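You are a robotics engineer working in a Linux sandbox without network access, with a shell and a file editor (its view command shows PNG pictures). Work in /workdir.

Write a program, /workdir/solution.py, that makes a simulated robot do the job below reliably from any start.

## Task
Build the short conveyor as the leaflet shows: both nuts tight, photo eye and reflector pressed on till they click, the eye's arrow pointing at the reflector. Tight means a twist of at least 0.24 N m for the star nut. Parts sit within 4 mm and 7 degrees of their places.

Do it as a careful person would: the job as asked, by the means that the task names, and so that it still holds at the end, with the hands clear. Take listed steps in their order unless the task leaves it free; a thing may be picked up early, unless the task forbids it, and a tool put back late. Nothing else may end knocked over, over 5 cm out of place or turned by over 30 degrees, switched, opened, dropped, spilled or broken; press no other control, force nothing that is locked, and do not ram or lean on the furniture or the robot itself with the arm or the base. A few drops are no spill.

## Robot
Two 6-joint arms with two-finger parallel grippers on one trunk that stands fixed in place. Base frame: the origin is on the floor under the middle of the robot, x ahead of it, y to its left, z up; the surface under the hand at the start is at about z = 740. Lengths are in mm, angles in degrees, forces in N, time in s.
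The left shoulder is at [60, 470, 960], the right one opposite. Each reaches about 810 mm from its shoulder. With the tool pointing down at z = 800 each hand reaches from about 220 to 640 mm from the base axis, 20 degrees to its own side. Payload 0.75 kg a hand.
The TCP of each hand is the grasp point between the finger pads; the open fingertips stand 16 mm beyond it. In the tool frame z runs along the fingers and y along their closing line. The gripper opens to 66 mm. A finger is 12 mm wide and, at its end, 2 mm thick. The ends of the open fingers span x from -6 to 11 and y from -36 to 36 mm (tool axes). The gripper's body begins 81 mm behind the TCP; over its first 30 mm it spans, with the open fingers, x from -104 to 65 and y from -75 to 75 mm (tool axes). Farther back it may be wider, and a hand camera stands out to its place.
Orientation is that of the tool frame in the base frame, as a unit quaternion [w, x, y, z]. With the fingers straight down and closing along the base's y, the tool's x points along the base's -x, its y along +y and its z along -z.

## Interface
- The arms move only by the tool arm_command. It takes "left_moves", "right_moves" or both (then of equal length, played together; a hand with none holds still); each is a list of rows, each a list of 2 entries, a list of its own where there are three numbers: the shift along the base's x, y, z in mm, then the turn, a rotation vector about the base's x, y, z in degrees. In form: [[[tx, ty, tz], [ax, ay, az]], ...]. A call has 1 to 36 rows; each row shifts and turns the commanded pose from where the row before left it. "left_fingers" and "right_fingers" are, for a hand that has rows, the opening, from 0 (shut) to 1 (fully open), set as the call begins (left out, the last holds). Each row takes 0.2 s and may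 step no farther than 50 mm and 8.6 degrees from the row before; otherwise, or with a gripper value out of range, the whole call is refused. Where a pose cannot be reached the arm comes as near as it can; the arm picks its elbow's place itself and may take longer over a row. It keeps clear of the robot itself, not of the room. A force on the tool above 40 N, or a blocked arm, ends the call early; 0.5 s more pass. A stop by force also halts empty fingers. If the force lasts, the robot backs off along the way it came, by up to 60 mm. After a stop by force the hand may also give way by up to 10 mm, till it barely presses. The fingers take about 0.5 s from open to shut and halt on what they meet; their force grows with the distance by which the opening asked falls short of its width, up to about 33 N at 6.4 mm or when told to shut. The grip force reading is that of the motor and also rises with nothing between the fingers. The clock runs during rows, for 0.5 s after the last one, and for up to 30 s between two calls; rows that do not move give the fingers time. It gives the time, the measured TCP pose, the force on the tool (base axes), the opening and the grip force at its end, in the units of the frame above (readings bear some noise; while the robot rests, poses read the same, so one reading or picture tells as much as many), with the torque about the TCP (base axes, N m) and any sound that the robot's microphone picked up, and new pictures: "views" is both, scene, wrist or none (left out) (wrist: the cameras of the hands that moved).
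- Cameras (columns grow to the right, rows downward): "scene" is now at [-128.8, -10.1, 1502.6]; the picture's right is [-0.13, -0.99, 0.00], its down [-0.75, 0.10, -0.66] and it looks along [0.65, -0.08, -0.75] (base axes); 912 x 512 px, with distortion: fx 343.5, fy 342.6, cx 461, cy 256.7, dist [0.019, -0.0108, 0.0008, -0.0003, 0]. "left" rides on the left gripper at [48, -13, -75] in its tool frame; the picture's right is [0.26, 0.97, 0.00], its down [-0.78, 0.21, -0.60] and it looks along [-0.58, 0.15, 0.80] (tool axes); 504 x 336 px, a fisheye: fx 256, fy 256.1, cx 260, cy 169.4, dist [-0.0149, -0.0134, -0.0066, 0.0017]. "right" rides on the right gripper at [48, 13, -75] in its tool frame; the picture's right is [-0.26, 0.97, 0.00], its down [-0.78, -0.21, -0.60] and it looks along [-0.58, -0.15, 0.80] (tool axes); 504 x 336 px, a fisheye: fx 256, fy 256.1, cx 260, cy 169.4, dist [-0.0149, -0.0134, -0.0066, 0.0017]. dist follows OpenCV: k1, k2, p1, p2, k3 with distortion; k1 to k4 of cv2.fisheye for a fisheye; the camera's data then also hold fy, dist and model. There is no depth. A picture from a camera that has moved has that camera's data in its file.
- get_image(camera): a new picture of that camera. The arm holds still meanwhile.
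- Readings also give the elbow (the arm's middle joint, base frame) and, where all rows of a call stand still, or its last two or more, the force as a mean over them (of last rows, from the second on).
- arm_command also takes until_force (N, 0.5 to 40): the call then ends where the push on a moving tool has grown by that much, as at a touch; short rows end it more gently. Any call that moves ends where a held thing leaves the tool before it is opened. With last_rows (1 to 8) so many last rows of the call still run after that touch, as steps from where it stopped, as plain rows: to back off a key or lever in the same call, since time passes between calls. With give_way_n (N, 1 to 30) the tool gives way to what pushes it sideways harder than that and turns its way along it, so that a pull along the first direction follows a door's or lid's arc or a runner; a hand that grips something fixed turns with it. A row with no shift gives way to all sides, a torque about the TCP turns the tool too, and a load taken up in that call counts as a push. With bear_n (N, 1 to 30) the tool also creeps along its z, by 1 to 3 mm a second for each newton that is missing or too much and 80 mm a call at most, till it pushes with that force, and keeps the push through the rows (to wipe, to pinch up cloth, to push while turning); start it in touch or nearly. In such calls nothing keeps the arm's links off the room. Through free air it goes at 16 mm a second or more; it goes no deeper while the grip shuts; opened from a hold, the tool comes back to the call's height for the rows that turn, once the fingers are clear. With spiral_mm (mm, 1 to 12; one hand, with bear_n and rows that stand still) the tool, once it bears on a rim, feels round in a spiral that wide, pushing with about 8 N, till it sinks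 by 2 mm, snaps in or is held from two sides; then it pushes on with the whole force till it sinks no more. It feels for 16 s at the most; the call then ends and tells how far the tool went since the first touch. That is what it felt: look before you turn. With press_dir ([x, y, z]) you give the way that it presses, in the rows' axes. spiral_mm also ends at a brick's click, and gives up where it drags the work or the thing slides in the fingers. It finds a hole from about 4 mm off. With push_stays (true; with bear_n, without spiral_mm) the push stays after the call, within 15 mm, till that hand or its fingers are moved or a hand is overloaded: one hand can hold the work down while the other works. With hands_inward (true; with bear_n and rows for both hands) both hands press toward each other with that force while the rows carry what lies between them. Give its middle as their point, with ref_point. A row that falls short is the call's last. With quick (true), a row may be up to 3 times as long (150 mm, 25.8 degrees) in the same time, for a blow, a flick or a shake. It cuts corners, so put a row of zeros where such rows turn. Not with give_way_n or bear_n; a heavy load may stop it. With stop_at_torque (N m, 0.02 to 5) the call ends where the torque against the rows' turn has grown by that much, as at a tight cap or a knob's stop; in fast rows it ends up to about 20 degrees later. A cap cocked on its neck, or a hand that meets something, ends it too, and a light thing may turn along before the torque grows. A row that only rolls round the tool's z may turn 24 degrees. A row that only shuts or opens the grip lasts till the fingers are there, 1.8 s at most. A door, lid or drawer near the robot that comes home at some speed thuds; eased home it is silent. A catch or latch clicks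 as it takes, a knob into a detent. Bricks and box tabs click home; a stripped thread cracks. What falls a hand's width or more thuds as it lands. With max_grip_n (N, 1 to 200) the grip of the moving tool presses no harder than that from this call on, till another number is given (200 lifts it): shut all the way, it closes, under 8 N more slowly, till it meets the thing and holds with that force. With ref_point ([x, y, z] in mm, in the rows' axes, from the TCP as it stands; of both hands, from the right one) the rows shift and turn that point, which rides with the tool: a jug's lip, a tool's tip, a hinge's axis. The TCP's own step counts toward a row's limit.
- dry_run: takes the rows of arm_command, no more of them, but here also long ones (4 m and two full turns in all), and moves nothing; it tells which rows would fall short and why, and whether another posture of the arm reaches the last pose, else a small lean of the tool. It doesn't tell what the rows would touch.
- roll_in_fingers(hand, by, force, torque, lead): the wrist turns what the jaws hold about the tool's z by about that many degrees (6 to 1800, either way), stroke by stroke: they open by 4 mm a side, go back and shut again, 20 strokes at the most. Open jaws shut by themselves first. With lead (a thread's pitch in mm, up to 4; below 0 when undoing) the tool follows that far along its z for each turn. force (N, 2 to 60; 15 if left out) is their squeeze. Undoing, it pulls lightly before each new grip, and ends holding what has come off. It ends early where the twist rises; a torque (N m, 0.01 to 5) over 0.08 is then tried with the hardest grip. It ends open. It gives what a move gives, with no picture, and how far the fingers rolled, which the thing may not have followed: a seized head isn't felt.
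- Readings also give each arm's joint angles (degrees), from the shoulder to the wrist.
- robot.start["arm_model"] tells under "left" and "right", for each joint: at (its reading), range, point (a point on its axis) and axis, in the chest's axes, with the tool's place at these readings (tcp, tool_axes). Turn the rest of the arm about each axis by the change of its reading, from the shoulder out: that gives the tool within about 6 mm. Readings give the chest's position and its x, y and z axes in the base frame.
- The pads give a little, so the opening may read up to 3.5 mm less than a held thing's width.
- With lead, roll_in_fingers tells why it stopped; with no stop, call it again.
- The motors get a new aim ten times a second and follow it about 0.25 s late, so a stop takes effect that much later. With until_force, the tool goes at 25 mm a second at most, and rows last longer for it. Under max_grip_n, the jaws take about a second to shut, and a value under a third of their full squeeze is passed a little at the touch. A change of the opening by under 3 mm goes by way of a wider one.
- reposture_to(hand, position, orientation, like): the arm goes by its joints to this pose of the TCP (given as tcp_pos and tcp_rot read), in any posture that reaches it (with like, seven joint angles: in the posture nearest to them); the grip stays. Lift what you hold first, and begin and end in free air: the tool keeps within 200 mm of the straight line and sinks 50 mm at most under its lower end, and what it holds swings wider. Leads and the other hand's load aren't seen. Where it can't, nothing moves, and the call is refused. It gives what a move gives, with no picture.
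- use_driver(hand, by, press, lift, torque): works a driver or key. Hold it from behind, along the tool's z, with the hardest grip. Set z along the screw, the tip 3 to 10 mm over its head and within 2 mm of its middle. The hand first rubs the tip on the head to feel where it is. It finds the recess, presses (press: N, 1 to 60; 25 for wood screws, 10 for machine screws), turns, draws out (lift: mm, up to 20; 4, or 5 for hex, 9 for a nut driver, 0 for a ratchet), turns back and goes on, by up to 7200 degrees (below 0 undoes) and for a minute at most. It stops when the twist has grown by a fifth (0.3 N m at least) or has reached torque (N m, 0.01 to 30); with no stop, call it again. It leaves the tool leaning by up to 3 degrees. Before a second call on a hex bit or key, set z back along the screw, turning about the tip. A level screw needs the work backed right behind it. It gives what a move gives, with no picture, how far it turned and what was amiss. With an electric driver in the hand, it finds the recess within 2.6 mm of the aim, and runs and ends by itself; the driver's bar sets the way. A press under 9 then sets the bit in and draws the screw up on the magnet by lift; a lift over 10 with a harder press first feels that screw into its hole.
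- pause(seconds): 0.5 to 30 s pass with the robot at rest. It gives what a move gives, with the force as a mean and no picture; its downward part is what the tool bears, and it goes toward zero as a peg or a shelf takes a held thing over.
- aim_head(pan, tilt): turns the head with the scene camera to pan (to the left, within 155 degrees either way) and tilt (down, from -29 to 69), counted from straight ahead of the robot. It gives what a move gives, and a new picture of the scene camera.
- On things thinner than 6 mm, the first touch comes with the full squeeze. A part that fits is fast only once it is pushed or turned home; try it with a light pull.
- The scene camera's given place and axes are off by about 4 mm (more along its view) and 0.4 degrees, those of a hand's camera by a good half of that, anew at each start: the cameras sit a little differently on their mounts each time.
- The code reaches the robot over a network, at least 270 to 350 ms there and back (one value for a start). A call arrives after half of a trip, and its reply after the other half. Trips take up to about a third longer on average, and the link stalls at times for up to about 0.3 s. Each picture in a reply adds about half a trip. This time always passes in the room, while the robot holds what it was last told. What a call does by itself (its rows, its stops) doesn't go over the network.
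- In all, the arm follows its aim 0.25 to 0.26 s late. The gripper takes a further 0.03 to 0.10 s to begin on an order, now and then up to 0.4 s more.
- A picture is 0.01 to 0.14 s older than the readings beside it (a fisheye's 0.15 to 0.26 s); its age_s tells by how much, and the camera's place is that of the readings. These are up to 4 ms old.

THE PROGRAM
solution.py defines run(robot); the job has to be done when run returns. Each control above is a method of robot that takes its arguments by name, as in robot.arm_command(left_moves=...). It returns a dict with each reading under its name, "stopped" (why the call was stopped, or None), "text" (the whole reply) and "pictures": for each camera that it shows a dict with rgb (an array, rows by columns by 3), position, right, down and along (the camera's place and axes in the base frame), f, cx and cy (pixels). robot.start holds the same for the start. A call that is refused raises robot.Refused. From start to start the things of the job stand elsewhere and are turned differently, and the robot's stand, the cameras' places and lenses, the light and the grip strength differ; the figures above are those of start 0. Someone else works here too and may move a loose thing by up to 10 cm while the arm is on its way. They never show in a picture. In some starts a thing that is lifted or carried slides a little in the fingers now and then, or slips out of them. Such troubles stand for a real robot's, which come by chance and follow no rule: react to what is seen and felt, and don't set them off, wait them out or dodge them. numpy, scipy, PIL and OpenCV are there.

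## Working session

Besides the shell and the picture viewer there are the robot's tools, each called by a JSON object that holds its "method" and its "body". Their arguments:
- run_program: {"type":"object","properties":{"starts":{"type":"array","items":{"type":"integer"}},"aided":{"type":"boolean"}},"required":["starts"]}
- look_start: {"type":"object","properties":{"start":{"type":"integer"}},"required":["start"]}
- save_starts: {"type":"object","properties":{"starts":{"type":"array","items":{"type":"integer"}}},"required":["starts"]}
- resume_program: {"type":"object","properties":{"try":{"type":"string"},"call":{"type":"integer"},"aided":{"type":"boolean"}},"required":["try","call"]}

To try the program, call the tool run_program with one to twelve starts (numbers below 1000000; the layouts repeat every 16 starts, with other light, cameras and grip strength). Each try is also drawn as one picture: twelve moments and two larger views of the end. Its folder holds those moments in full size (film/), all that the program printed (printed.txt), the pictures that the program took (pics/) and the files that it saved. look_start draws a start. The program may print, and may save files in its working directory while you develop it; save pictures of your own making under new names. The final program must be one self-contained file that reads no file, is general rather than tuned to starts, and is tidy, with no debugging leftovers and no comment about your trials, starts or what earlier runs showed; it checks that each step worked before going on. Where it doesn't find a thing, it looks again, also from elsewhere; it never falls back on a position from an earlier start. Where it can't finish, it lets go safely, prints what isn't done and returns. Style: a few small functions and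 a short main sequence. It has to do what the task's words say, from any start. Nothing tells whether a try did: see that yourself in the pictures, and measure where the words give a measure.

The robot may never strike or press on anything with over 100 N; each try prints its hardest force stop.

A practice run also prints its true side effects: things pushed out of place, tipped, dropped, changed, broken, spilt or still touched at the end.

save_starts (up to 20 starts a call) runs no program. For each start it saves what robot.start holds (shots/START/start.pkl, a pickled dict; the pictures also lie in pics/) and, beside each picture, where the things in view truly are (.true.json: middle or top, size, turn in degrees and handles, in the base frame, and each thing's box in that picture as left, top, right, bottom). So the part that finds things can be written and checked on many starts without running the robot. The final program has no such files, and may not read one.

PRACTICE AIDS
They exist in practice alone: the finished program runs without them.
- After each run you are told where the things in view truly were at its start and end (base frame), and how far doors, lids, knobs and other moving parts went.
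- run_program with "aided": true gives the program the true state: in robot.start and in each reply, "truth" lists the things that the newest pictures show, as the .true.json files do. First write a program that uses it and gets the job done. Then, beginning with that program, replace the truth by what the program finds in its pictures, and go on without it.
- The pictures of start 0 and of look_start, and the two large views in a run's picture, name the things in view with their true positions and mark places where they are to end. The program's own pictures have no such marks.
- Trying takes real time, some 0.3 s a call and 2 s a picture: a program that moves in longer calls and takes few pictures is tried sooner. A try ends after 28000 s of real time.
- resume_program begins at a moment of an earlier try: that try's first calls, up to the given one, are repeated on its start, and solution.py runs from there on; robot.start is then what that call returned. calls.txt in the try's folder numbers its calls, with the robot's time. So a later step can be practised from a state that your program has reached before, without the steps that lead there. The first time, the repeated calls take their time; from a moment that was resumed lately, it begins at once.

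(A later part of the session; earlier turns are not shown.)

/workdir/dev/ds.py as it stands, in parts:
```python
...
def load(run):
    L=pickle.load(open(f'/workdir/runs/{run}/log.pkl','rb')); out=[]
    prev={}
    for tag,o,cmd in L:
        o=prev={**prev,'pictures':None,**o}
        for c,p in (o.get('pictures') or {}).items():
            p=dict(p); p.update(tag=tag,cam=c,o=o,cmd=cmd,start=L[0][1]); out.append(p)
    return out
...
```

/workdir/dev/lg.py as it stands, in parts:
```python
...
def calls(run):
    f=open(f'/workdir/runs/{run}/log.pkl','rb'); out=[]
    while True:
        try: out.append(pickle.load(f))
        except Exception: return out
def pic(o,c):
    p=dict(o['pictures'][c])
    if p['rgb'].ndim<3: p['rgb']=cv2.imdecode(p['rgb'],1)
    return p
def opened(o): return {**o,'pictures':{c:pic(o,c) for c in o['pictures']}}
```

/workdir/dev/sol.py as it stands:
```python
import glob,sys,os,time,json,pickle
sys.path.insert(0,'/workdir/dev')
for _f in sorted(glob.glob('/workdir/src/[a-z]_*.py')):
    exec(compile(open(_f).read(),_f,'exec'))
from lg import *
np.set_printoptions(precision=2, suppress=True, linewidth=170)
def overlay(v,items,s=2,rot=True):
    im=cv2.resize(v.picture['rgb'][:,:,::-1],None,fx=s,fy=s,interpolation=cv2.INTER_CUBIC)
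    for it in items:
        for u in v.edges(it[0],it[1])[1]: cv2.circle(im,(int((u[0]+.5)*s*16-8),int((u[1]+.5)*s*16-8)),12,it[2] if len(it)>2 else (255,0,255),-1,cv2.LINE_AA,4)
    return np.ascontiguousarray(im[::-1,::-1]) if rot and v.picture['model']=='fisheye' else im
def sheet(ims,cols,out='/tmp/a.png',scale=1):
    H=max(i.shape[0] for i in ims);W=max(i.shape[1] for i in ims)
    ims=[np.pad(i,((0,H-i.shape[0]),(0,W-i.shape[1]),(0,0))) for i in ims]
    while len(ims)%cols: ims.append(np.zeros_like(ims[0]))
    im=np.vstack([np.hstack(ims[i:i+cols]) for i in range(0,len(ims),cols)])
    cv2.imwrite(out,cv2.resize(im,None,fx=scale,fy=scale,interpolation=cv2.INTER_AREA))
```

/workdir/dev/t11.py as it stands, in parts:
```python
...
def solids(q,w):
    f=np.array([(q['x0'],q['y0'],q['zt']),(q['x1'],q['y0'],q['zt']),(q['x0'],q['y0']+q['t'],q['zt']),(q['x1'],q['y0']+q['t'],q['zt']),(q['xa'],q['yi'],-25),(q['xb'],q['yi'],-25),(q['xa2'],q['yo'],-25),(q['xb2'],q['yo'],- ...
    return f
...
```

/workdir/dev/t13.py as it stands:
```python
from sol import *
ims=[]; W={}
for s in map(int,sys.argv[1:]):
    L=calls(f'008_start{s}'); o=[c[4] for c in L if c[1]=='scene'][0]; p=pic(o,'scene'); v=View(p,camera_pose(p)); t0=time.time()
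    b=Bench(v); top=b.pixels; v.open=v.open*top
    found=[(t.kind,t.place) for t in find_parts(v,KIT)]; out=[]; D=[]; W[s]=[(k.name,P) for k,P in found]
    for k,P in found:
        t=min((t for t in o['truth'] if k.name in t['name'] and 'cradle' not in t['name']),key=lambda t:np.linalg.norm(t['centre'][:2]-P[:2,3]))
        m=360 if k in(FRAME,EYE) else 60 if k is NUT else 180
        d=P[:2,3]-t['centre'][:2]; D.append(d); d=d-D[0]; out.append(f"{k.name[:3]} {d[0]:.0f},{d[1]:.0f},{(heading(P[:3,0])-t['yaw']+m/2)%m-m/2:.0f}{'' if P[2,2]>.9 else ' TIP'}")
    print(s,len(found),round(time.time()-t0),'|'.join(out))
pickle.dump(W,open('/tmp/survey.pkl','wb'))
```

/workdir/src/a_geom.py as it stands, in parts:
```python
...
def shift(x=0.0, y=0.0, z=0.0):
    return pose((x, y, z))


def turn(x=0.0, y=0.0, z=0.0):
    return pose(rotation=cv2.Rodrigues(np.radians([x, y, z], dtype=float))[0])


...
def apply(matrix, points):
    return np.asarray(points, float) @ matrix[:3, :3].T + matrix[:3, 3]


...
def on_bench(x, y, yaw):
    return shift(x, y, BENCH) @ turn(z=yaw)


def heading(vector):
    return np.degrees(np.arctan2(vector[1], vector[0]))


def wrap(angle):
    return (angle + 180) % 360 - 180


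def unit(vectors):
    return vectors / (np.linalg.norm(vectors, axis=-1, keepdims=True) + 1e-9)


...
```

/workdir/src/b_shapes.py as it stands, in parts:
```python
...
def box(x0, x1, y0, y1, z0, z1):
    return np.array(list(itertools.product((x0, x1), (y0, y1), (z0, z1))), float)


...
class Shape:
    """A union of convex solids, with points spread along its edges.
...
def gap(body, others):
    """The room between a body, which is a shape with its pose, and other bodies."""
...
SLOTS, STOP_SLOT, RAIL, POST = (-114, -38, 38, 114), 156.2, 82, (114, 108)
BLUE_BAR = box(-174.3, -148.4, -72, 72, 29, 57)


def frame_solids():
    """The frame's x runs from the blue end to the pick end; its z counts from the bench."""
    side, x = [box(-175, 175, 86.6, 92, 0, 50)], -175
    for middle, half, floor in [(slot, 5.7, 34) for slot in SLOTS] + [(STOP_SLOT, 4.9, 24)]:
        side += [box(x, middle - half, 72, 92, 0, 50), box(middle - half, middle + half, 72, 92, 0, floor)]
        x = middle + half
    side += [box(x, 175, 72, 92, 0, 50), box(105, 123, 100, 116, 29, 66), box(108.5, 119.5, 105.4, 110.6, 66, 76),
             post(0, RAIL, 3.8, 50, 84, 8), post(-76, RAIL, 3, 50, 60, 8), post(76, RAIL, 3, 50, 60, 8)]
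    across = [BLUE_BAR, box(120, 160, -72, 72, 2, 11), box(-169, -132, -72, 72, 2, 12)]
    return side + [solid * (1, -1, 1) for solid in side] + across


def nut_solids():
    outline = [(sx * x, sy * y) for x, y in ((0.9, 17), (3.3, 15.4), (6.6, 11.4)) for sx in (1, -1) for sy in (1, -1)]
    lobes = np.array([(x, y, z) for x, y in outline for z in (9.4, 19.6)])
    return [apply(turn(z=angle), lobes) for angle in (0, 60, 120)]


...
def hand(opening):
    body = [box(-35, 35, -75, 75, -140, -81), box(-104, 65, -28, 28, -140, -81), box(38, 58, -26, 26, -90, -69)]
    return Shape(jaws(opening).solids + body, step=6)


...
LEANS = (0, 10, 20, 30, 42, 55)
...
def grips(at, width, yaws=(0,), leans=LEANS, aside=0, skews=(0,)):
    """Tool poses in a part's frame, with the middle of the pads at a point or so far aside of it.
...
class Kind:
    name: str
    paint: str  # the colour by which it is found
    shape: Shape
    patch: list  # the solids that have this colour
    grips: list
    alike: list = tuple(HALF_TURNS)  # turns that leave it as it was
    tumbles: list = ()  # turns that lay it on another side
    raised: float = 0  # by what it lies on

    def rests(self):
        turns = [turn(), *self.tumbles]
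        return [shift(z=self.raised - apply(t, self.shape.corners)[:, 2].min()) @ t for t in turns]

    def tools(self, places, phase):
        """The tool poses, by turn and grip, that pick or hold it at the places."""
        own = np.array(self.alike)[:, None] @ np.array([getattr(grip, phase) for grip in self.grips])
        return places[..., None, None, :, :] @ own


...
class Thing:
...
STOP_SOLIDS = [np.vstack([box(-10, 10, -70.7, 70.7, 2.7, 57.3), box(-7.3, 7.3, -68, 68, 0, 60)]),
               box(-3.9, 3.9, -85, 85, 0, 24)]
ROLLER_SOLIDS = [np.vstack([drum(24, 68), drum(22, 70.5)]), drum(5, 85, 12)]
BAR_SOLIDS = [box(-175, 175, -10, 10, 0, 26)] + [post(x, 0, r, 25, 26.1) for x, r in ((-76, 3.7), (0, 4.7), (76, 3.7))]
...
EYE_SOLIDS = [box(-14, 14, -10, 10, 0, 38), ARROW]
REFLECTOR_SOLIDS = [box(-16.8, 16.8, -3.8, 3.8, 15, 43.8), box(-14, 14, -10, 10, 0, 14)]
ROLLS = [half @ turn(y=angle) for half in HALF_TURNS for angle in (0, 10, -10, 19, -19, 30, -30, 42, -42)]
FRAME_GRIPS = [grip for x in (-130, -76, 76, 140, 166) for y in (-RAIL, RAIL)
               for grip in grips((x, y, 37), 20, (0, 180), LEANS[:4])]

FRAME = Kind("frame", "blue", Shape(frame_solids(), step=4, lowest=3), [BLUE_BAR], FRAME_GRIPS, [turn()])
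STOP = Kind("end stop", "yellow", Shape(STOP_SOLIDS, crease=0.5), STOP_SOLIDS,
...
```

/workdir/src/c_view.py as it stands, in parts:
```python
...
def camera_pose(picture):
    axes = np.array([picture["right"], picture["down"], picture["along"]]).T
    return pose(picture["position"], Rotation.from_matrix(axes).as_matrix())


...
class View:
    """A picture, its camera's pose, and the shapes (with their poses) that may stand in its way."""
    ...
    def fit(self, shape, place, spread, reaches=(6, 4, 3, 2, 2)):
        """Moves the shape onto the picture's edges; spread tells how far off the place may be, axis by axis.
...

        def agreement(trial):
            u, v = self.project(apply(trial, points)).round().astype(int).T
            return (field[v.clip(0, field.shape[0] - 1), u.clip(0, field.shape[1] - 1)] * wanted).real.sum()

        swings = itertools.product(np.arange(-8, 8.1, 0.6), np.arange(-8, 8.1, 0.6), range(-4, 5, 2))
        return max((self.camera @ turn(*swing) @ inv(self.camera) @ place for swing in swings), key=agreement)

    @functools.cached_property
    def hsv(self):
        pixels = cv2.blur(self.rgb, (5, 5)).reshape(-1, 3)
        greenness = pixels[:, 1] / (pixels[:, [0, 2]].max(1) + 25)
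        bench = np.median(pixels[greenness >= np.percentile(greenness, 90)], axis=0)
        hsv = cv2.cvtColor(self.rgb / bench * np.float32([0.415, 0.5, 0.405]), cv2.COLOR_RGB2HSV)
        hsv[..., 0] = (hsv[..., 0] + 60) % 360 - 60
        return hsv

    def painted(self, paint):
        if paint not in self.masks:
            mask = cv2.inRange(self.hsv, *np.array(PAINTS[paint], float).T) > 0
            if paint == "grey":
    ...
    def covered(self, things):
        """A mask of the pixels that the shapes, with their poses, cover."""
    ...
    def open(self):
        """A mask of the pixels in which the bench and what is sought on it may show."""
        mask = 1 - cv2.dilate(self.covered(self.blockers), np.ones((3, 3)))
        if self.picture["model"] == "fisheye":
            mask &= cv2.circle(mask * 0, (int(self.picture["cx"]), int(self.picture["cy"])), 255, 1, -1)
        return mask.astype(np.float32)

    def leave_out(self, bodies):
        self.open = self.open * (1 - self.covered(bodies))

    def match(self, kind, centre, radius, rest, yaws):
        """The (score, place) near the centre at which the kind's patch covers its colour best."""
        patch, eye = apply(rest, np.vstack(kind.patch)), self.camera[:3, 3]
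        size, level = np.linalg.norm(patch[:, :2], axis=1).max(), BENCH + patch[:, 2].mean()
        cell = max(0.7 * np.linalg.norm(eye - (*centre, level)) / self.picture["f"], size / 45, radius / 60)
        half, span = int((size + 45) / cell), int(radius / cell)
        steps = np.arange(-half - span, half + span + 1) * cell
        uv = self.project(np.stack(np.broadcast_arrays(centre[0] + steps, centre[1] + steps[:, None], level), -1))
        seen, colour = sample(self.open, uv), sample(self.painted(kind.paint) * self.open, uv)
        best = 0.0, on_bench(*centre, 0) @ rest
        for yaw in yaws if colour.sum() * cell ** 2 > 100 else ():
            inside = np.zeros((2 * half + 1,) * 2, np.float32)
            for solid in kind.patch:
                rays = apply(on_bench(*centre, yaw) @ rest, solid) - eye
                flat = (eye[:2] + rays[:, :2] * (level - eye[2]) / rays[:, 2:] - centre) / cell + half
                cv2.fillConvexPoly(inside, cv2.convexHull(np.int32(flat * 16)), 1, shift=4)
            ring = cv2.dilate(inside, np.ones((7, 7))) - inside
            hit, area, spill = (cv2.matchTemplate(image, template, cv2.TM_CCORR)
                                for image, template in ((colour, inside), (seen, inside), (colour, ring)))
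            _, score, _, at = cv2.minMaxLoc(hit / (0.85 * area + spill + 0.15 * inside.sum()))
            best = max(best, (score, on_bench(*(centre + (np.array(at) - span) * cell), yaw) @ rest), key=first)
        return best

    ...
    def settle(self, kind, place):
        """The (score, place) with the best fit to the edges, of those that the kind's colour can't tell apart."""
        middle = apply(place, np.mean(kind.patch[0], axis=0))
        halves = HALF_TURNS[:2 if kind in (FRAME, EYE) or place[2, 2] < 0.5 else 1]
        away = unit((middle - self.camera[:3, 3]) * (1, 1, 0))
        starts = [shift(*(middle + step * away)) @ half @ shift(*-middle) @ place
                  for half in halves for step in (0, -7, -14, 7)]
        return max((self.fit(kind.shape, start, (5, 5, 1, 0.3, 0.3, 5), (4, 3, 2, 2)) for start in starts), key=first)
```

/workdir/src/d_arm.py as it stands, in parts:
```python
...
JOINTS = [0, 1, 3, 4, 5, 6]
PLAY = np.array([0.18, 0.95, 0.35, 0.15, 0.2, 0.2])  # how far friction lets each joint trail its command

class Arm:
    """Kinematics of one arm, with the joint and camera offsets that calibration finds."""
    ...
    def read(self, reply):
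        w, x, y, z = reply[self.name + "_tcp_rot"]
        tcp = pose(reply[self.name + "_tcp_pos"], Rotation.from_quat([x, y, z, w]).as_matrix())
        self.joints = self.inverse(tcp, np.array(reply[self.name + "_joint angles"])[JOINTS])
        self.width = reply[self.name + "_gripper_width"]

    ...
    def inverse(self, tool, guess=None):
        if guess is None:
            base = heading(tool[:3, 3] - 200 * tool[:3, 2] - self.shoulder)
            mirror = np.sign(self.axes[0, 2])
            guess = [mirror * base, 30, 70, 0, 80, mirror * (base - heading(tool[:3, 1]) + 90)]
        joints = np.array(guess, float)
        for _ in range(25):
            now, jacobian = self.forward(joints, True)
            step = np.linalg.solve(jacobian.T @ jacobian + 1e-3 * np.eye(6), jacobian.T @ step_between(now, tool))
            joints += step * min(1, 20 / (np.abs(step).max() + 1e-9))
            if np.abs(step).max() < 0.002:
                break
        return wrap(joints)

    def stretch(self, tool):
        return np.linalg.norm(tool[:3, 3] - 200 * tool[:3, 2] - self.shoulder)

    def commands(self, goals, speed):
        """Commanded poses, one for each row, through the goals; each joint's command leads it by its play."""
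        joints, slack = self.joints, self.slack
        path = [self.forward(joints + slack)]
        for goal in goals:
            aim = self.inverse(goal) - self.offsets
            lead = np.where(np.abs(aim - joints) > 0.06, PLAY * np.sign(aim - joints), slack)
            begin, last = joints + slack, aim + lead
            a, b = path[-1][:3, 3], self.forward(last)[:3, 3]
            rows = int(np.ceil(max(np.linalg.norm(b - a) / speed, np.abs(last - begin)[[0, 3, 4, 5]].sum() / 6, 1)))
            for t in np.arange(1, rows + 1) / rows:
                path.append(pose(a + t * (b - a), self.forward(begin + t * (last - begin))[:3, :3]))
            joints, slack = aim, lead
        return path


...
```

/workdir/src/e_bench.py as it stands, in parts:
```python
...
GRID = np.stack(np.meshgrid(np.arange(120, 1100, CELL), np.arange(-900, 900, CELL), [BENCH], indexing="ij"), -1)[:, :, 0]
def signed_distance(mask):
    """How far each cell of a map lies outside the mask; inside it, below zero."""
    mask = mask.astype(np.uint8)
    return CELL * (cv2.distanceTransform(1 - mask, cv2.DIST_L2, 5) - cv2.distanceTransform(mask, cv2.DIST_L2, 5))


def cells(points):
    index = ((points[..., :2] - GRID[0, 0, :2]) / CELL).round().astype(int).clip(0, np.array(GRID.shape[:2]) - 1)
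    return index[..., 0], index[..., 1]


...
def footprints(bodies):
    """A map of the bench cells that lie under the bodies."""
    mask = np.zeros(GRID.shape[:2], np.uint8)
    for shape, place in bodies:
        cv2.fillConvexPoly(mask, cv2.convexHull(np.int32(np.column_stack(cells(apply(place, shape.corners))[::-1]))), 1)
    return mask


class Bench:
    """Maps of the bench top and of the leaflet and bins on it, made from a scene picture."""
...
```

```bash
cd /workdir && python3 - <<'E'
s=open('src/c_view.py').read()
s=s.replace('''        self.open = self.open * (1 - self.covered(bodies))
''','''        self.open = self.open * (1 - self.covered(bodies))
        self.blockers += bodies

    def coloured(self, kind, place):
        """The share of the kind's patch that shows its colour."""
        patch = self.covered([(kind.painted, place)]) * self.open
        return (patch * self.painted(kind.paint)).sum() / (patch.sum() + 10)
''')
s=s.replace('''        return max((self.fit(kind.shape, start, (5, 5, 1, 0.3, 0.3, 5), (4, 3, 2, 2)) for start in starts), key=first)
''','''        fits = [self.fit(kind.shape, start, (5, 5, 1, 0.3, 0.3, 5), (4, 3, 2, 2)) for start in starts]
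        return max(((score * self.coloured(kind, place), place) for score, place in fits), key=first)
''')
s=s.replace("self.covered([(kind.painted, place)])","self.covered([(kind.patch, place)])")
s=s.replace("np.vstack(kind.patch)","kind.patch.corners").replace("for solid in kind.patch:","for solid in kind.patch.solids:").replace("np.mean(kind.patch[0], axis=0)","kind.patch.corners.mean(0)")
open('src/c_view.py','w').write(s)
s=open('src/e_bench.py').read()
s=s.replace("np.vstack(kind.patch)","kind.patch.corners")
open('src/e_bench.py','w').write(s)
s=open('src/b_shapes.py').read()
s=s.replace("    patch: list  # the solids that have this colour\n","    coloured: slice  # the solids that have this colour\n")
s=s.replace('''    def rests(self):''','''    @functools.cached_property
    def patch(self):
        return Shape(self.shape.solids[self.coloured], step=50)

    def rests(self):''')
a=s.index("FRAME = Kind(")
s=s[:a]+'''FRAME = Kind("frame", "blue", Shape(frame_solids(), step=4, lowest=3), slice(1), FRAME_GRIPS, [turn()])
STOP = Kind("end stop", "yellow", Shape(STOP_SOLIDS, crease=0.5), slice(2),
            grips((0, 0, 42), 20, [90]) + grips((0, 0, 42), 20, [90], (42, 55), 50, (0, 20, -20, 35, -35)),
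            tumbles=[turn(y=90)])
ROLLER = Kind("plain roller", "grey", Shape(ROLLER_SOLIDS, step=3, crease=0.5), slice(1),
              grips((0, 0, 0), 48, [90], LEANS[:5]) + grips((0, 0, 0), 48, [90], (20, 30), 20), ROLLS, raised=5)
BRAKE = dataclasses.replace(ROLLER, name="brake roller", paint="black")
BAR = Kind("guide bar", "white", Shape(BAR_SOLIDS, step=3), slice(1), grips((0, 0, 15), 20), tumbles=[turn(x=90)])
NUT = Kind("star nut", "red", Shape(nut_solids(), crease=-2), slice(3), grips((0, 0, 15), 30, [90]),
           [turn(z=angle) for angle in range(0, 360, 60)])
EYE = Kind("photo eye", "teal", Shape(EYE_SOLIDS), slice(1),
           grips((0, 0, 25), 20, (0, 180)) + grips((0, 0, 25), 28, (90, 270)), [turn()], [turn(x=90), turn(y=90)])
REFLECTOR = Kind("reflector", "orange", Shape(REFLECTOR_SOLIDS), slice(1),
                 grips((0, 0, 30), 8) + grips((0, 0, 30), 34, [90]), tumbles=[turn(x=90), turn(y=90)])
KIT = [FRAME, STOP, BAR, BAR, BRAKE, ROLLER, ROLLER, ROLLER, NUT, NUT, EYE, REFLECTOR]


'''
s=s.replace("    return side + [solid * (1, -1, 1) for solid in side] + across","    return across + side + [solid * (1, -1, 1) for solid in side]")
s=s.replace("across = [BLUE_BAR,","across = [box(-174.3, -148.4, -72, 72, 29, 57),").replace("BLUE_BAR = box(-174.3, -148.4, -72, 72, 29, 57)\n","")
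s=s.replace("(0, 10, -10, 19, -19, 30, -30, 42, -42)]","(0, 12, -12, 23, -23, 30, -30, 42, -42)]")
open('src/b_shapes.py','w').write(s)

s=open('src/d_arm.py').read()
a=s.index("    def stretch(self"); b=s.index("    def commands(")
s=s[:a]+'''    def strain(self, tools):
        """How ill each of the tool poses suits the arm; from HARD on it is out of reach."""
        def angle(a, b):
            return np.degrees(np.arccos(np.clip((a * b).sum(-1), -1, 1)))

        along, up = tools[..., :3, 2], np.array([0, 0, 1.0])
        reach = tools[..., :3, 3] - WRIST * along - self.shoulder
        stretch, out, side = np.linalg.norm(reach, axis=-1), unit(reach), unit(np.cross(up, reach))
        fold = np.arccos(np.minimum(stretch / STRAIGHT, 1))
        forearm = out * np.cos(fold)[..., None] + np.cross(side, out) * np.sin(fold)[..., None]
        hinge, bend = unit(np.cross(forearm, along)), angle(forearm, along)
        roll, shoulder = angle(hinge, tools[..., :3, 1]), angle(out, up) - np.degrees(fold) - 11
        excess = [(stretch - 520) / 26, (260 - stretch) / 15, (shoulder - 62) / 2.5, (22 - bend) / 4, (bend - 112) / 4,
                  (angle(hinge, side) - 60) / 8, (roll - 150) / 6, angle(along, -up) / 30, (angle(along, -up) - 56) / 2]
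        return (np.maximum(excess, 0) ** 2).sum(0) + roll / 300

'''+s[b:]
s=s.replace('''PLAY = np''','''WRIST, STRAIGHT = 200, 606  # from the TCP back to the wrist, and from there to the shoulder at most
HARD = 10.0  # the cost from which a pose is out of the question
PLAY = np''').replace("- 200 * tool[:3, 2]","- WRIST * tool[:3, 2]")
open('src/d_arm.py','w').write(s)
E
cat > src/f_plan.py <<'E'
# ---------------------------------------------------------------- planning

@dataclasses.dataclass(eq=False)
class Seat:
    """A place on the frame, how deep its part goes in, how far the tool may lean, and how high it lets go."""
    kind: Kind
    place: np.ndarray
    depth: float
    lean: float
    drop: float = 0

    @functools.cached_property
    def assembly(self):
        """The frame with what is fitted before this seat's turn."""
        fitted = [apply(seat.place, solid) for seat in SEATS[:SEATS.index(self)] for solid in seat.kind.shape.solids]
        return Shape(frame_solids() + fitted, step=4, crease=0.5, lowest=3)

    @functools.cached_property
    def crowding(self):
        """For each turn and grip of the part, the cost of the hand's nearness to the assembly."""
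        tools = self.kind.tools(shift(z=self.drop) @ self.place, "hold")
        cost = np.full(tools.shape[:2], HARD)
        for index in zip(*np.nonzero(-tools[..., 2, 2] > np.cos(np.radians(self.lean)))):
            room = gap((hand(self.kind.grips[index[1]].width + 2), tools[index]), [(self.assembly, np.eye(4))])
            cost[index] = 10 / max(room, 0.1)
        return cost

    def costs(self, arm, frames):
        """For each turn and grip, the cost of fitting the part with the frame at these places."""
        return self.crowding + arm.strain(self.kind.tools(frames @ self.place, "hold"))


SEATS = [Seat(STOP, shift(STOP_SLOT, 0, 24), 26, 32),
         *(Seat(ROLLER, shift(x, 0, 39), 35, 50, 4) for x in SLOTS[:3]),
         Seat(BRAKE, shift(SLOTS[3], 0, 39), 35, 50, 9),
         *(Seat(BAR, shift(0, y, 50), 34, 32) for y in (RAIL, -RAIL)),
         *(Seat(NUT, shift(0, y, 76), 8, 1) for y in (RAIL, -RAIL)),
         Seat(REFLECTOR, shift(POST[0], -POST[1], 66), 10, 22),
         Seat(EYE, shift(*POST, 66), 10, 22)]
DETOUR = 4.0  # the cost of putting a part down on the way


def pick_costs(arm, kind, places):
    return arm.strain(kind.tools(places, "pick")) + [grip.cost for grip in kind.grips]


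def on_bench_all(poses):
    return np.array([on_bench(*each) for each in poses])


def planar(place):
    return np.r_[place[:2, 3], heading(place[:3, 0])]


def drag_way(start, stand, count=13):
    """Places of the frame on its way to the stand."""
    change = planar(stand) - planar(start)
    return on_bench_all(np.linspace(planar(start), planar(start) + (*change[:2], wrap(change[2])), count))


def outline(kind):
    """Points round a kind's footprint."""
    corners = kind.shape.corners[ConvexHull(kind.shape.corners[:, :2]).vertices] * (1, 1, 0)
    return np.vstack([np.linspace(a, b, 2 + int(np.linalg.norm(b - a) / 25))
                      for a, b in zip(corners, np.roll(corners, 1, 0))])


def least(room, places, points):
    """The least value of a map under the points, for each of the places."""
    return room[cells(points @ np.swapaxes(places[..., :3, :3], -1, -2) + places[..., None, :3, 3])].min(-1)


def stand_costs(arms, bench, frame, parts, stands):
    """For each stand of the frame, how hard it is to drag it there and to build it there."""
    ways, rim = np.array([drag_way(frame.place, stand, 5)[1:] for stand in stands]), outline(FRAME)
    rollers = signed_distance(footprints([part.body for part in parts if part.kind.raised]))
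    lack = [20 - least(rollers, ways, rim).min(1), 8 - least(bench.clear, ways, rim).min(1),
            -least(bench.inside, stands, box(-120, 120, -95, 95, 0, 0)), 215 - least(GRID[..., 0], stands, rim)]
    cost = (np.maximum(lack, 0) ** 2).sum(0) / 10
    fair = cost < HARD
    cost[~fair] += 1000
    for part in parts:
        if not part.kind.raised:
            swept = least(signed_distance(footprints([part.body])), ways[fair], rim).min(1) < 25
            cost[fair] += swept * (1 + min(pick_costs(arm, part.kind, part.place).min() for arm in arms) / 2)
    for seat in SEATS:
        places, options = np.array([part.place for part in parts if part.kind is seat.kind]), []
        for arm in arms:
            pick = pick_costs(arm, seat.kind, places).min(1).mean(0) if len(places) else np.zeros(1)
            if not seat.kind.raised:
                pick = np.minimum(pick, DETOUR * (1 + (pick.min() > HARD and seat.kind is not BAR)))
            options.append((seat.costs(arm, stands[fair]).min(1) + pick).min(1))
        cost[fair] += np.min(options, axis=0) + np.maximum(np.min(options, axis=0) - 6, 0) ** 2 / 2
    return cost + np.abs(wrap(np.array([planar(stand)[2] for stand in stands]) - planar(frame.place)[2])) / 40


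def best_stand(arms, bench, frame, parts):
    """Where the frame is best built: as it stands at first, its far side is out of reach."""
    poses = np.array(list(itertools.product(range(360, 540, 30), range(-150, 100, 40), range(0, 360, 20))), float)
    poses = poses[np.abs(wrap(poses[:, 2] - planar(frame.place)[2])) < 125]
    for scale in (1, 1, 0.5, 0.5, 0.25):
        best = poses[np.argmin(stand_costs(arms, bench, frame, parts, on_bench_all(poses)))]
        poses = best + np.array(list(itertools.product((-1, 0, 1), repeat=3))) * (15, 20, 8) * scale
    return on_bench(*best)


E
cat > dev/t16.py <<'E'
from sol import *
W=pickle.load(open('/tmp/survey.pkl','rb')); K={k.name:k for k in KIT}
t0=time.time()
for seat in SEATS: print(seat.kind.name,np.round(seat.crowding.min(0),1)[:13])
print(time.time()-t0)
for s in map(int,sys.argv[1:]):
    L=calls(f'008_start{s}'); st=opened(L[0][4]); arms=[Arm(n,st) for n in('left','right')]
    p=pic([c[4] for c in L if c[1]=='scene'][0],'scene'); b=Bench(View(p,camera_pose(p))); T=[Thing(K[n],P) for n,P in W[s]]; t0=time.time()
    S=best_stand(arms,b,T[0],T[1:]); out=[]
    for seat in SEATS:
        pl=np.array([t.place for t in T if t.kind is seat.kind])
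        c=np.array([seat.costs(a,S)+(pick_costs(a,seat.kind,pl).min(1).mean(0) if seat.kind.raised else 0) for a in arms]); i=np.unravel_index(c.argmin(),c.shape)
        tool=seat.kind.tools(seat.place,'hold')[i[1:]]
        out.append(f"{seat.kind.name[:3]} {'LR'[i[0]]}{c.min():.1f}/{np.degrees(np.arccos(-tool[2,2])):.0f}")
    print(s,planar(T[0].place).round(),planar(S),stand_costs(arms,b,T[0],T[1:],S[None]).round(),round(time.time()-t0),*out)
E
OMP_NUM_THREADS=1 python3 dev/t13.py 0 3 6 8 13 14 1 2 4 5 7 9 | grep -E "^(8|7|14) "; OMP_NUM_THREADS=1 python3 dev/t16.py 0 3 6 8 13 14 1 2 4 5 7 9
```

```text
8 12 8 fra 0,0,0|end 0,2,1|gui 3,-1,0|gui 2,-3,0|bra 1,-3,-1|pla 0,-4,0|pla 2,-4,-1|pla -2,-4,-1|sta 10,-1,-6|sta 6,1,9|pho 2,1,1|ref 2,3,5
14 12 8 fra 0,0,-1|end -2,-1,-1|gui -0,2,-0|gui -1,2,-1|bra 1,1,0|pla 2,2,0|pla 4,2,-0|pla -14,-3,-1|sta 5,-4,3|sta 6,-4,-1|pho -2,1,180|ref -4,1,-19
7 12 15 fra 0,0,-0|end -0,0,-0|gui 0,1,-0|gui 0,1,-1|bra 3,-1,-0|pla 2,-2,-3|pla -14,-6,-0|pla 3,-1,0|sta 6,-2,-5|sta 5,-3,-3|pho -2,3,169|ref -3,3,-2
end stop [10.  10.   0.5  0.5  0.5  0.5  0.5  0.5  0.5 10.  10.  10.  10. ]
plain roller [ 4.   2.6  1.7  1.1  1.1  1.2  1.7  3.4 10.   2.6  1.9  2.4  3.4]
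plain roller [3.  0.9 0.6 0.5 0.5 0.6 0.9 1.2 4.  1.6 0.8 1.1 2.5]
plain roller [1.2 0.5 0.5 0.5 0.5 0.5 0.5 0.7 1.9 1.6 0.7 0.8 2.5]
brake roller [ 10.  100.    5.3   3.1   2.3   3.7  11.8 100.   10.  100.    5.3  11.1 100. ]
guide bar [10.  10.   2.   1.7  1.5  1.5  1.7  2.   2.8 10.  10. ]
guide bar [10.  10.   2.   1.7  1.5  1.5  1.7  2.   2.8 10.  10. ]
star nut [10.  10.  10.  10.  10.   1.2 10.  10.  10.  10.  10. ]
star nut [10.  10.  10.  10.  10.   1.2 10.  10.  10.  10.  10. ]
reflector [10.  10.  10.   1.   0.9  0.8  0.9  1.  10.  10.  10.  10.  10. ]
photo eye [10.  10.  10.   1.7  1.5  1.2  1.6  2.  10.  10.  10.  10.  10. ]
13.992932796478271
0 [542. -76. -88.] [ 390.  -30. -120.] [40.] 2 end R0.8/0 pla L4.1/30 pla L2.0/16 pla L3.3/23 bra L8.4/30 gui R2.1/10 gui R1.8/10 sta R5.2/0 sta L1.6/0 ref R0.8/0 pho R1.3/0
3 [539.  33. -90.] [ 382.5  -20.  -116. ] [45.] 2 end R0.8/0 pla L3.7/25 pla L1.8/10 pla L3.1/23 bra L8.1/30 gui R2.5/10 gui L1.6/0 sta R6.4/0 sta L1.4/0 ref R0.8/0 pho R1.3/0
6 [466.  29. -90.] [ 352.5  -10.  -104. ] [40.] 2 end R0.7/0 pla L3.1/25 pla L1.3/10 pla L2.1/16 bra L7.2/25 gui R2.6/20 gui R1.6/0 sta R6.9/0 sta L1.3/0 ref R0.8/0 pho R1.4/0
8 [542.  85. -87.] [ 397.5   10.  -176. ] [46.] 2 end L0.6/0 pla L3.7/43 pla L1.9/16 pla L1.2/10 bra L4.6/25 gui R1.7/0 gui L1.6/0 sta R1.5/0 sta L1.3/0 ref L0.9/0 pho R1.2/0
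13 [522. 117. -93.] [390.  20. 180.] [51.] 2 end L0.6/0 pla L3.8/31 pla L1.9/16 pla L1.4/12 bra L3.9/23 gui R1.7/0 gui L1.6/0 sta R1.5/0 sta L1.3/0 ref L0.9/0 pho R1.2/0
14 [628. -56.  87.] [ 465.    0. -168.] [89.] 1 end R0.6/0 pla L7.3/37 pla L4.4/23 pla L2.7/23 bra L8.0/30 gui R2.6/20 gui L2.3/10 sta R6.6/0 sta L3.2/0 ref L0.8/0 pho R1.3/0
1 [502.  59. -88.] [ 352.5  -10.  -104. ] [43.] 2 end R0.7/0 pla L3.2/25 pla L1.5/10 pla L2.3/16 bra L7.2/25 gui R2.6/20 gui R1.6/0 sta R6.9/0 sta L1.3/0 ref R0.8/0 pho R1.4/0
2 [544. -71. -95.] [ 397.5  -10.  -172. ] [45.] 2 end R0.6/0 pla L4.2/36 pla L2.5/25 pla L1.3/16 bra L5.1/25 gui R1.6/0 gui L1.7/0 sta R1.3/0 sta L1.3/0 ref L0.8/0 pho R1.3/0
4 [491. -19. -90.] [ 352.5  -10.  -104. ] [35.] 2 end R0.7/0 pla L3.0/25 pla L1.2/10 pla L2.0/16 bra L7.1/25 gui R2.6/20 gui R1.6/0 sta R6.9/0 sta L1.3/0 ref R0.8/0 pho R1.4/0
5 [546.   7. -99.] [ 352.5  -10.  -100. ] [43.] 2 end R0.7/0 pla L3.1/25 pla L1.3/10 pla L2.2/16 bra L7.6/25 gui R2.6/20 gui R1.5/0 sta R7.9/0 sta L1.3/0 ref R0.8/0 pho R1.4/0
7 [538.   4. -87.] [ 352.5  -10.  -104. ] [42.] 2 end R0.7/0 pla L3.4/25 pla L1.6/10 pla L2.4/16 bra L7.2/25 gui R2.6/20 gui R1.6/0 sta R6.9/0 sta L1.3/0 ref R0.8/0 pho R1.4/0
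9 [524. -38. -88.] [ 352.5  -10.  -100. ] [38.] 2 end R0.7/0 pla L3.3/25 pla L1.5/10 pla L2.4/16 bra L7.6/25 gui R2.6/20 gui R1.5/0 sta R7.9/0 sta L1.3/0 ref R0.8/0 pho R1.4/0
```

```bash
cd /workdir && sed -i 's/^DETOUR = 4.0 /DETOUR = 1.5 /' src/f_plan.py && OMP_NUM_THREADS=1 python3 dev/t16.py 0 3 6 8 13 14 1 2 4 5 7 9 | tail -12
```

```text
0 [542. -76. -88.] [390.  10. 180.] [32.] 2 end R0.6/0 pla L3.7/43 pla L1.8/16 pla L1.2/12 bra L4.4/23 gui R1.6/0 gui L1.6/0 sta R1.3/0 sta L1.3/0 ref L0.9/0 pho R1.2/0
3 [539.  33. -90.] [345.  80. -92.] [32.] 2 end R0.7/0 pla L2.8/23 pla L1.1/0 pla L1.2/0 bra L3.3/23 gui L1.9/10 gui L1.6/0 sta L2.1/0 sta L1.3/0 ref R0.8/0 pho R2.7/20
6 [466.  29. -90.] [390.  40. 180.] [32.] 2 end L0.6/0 pla L3.1/31 pla L1.4/23 pla L0.9/0 bra L3.3/23 gui R2.0/10 gui L1.6/0 sta R2.4/0 sta L1.3/0 ref L0.9/0 pho R1.2/0
8 [542.  85. -87.] [337.5  90.  -92. ] [28.] 3 end R0.7/0 pla L2.5/23 pla L0.9/0 pla L0.9/0 bra L3.3/23 gui L1.7/0 gui L1.6/0 sta L1.5/0 sta L1.3/0 ref R0.8/0 pho R2.9/20
13 [522. 117. -93.] [337.5  90.  -92. ] [30.] 3 end R0.7/0 pla L2.9/23 pla L1.3/0 pla L1.3/0 bra L3.3/23 gui L1.7/0 gui L1.6/0 sta L1.5/0 sta L1.3/0 ref R0.8/0 pho R2.9/20
14 [628. -56.  87.] [ 472.5    0.  -168. ] [63.] 1 end R0.6/0 pla L7.7/37 pla L4.6/30 pla L2.7/23 bra L8.1/30 gui R2.6/20 gui L2.5/20 sta R7.6/0 sta L3.8/0 ref L0.8/0 pho R1.3/0
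1 [502.  59. -88.] [330.  80. -88.] [29.] 2 end R0.7/0 pla L2.7/23 pla L1.1/0 pla L1.2/0 bra L3.3/23 gui L1.7/0 gui L1.5/0 sta L1.4/0 sta L1.3/0 ref R0.8/0 pho R2.6/20
2 [544. -71. -95.] [ 397.5  -10.  -172. ] [33.] 3 end R0.6/0 pla L4.2/36 pla L2.5/25 pla L1.3/16 bra L5.1/25 gui R1.6/0 gui L1.7/0 sta R1.3/0 sta L1.3/0 ref L0.8/0 pho R1.3/0
4 [491. -19. -90.] [390.  30. 180.] [30.] 2 end L0.6/0 pla L3.1/31 pla L1.4/16 pla L0.9/0 bra L3.4/23 gui R2.0/10 gui L1.6/0 sta R1.8/0 sta L1.3/0 ref L0.9/0 pho R1.2/0
5 [546.   7. -99.] [352.5 110.  -96. ] [28.] 2 end R0.7/0 pla L2.7/23 pla L1.0/0 pla L1.0/0 bra L3.3/23 gui L1.7/0 gui L1.6/0 sta L1.5/0 sta L1.3/0 ref R0.8/0 pho R3.5/20
7 [538.   4. -87.] [405.  20. 168.] [37.] 2 end L0.6/0 pla L4.1/43 pla L2.3/23 pla L1.6/12 bra L4.1/23 gui R1.8/0 gui L1.6/0 sta R1.5/0 sta L1.3/0 ref L0.9/0 pho R1.2/0
9 [524. -38. -88.] [412.5  40.  160. ] [35.] 2 end L0.7/0 pla L4.0/42 pla L1.9/23 pla L1.4/0 bra L3.4/23 gui R2.2/10 gui L1.5/0 sta R2.4/0 sta L1.3/0 ref L0.9/0 pho R1.1/0
```

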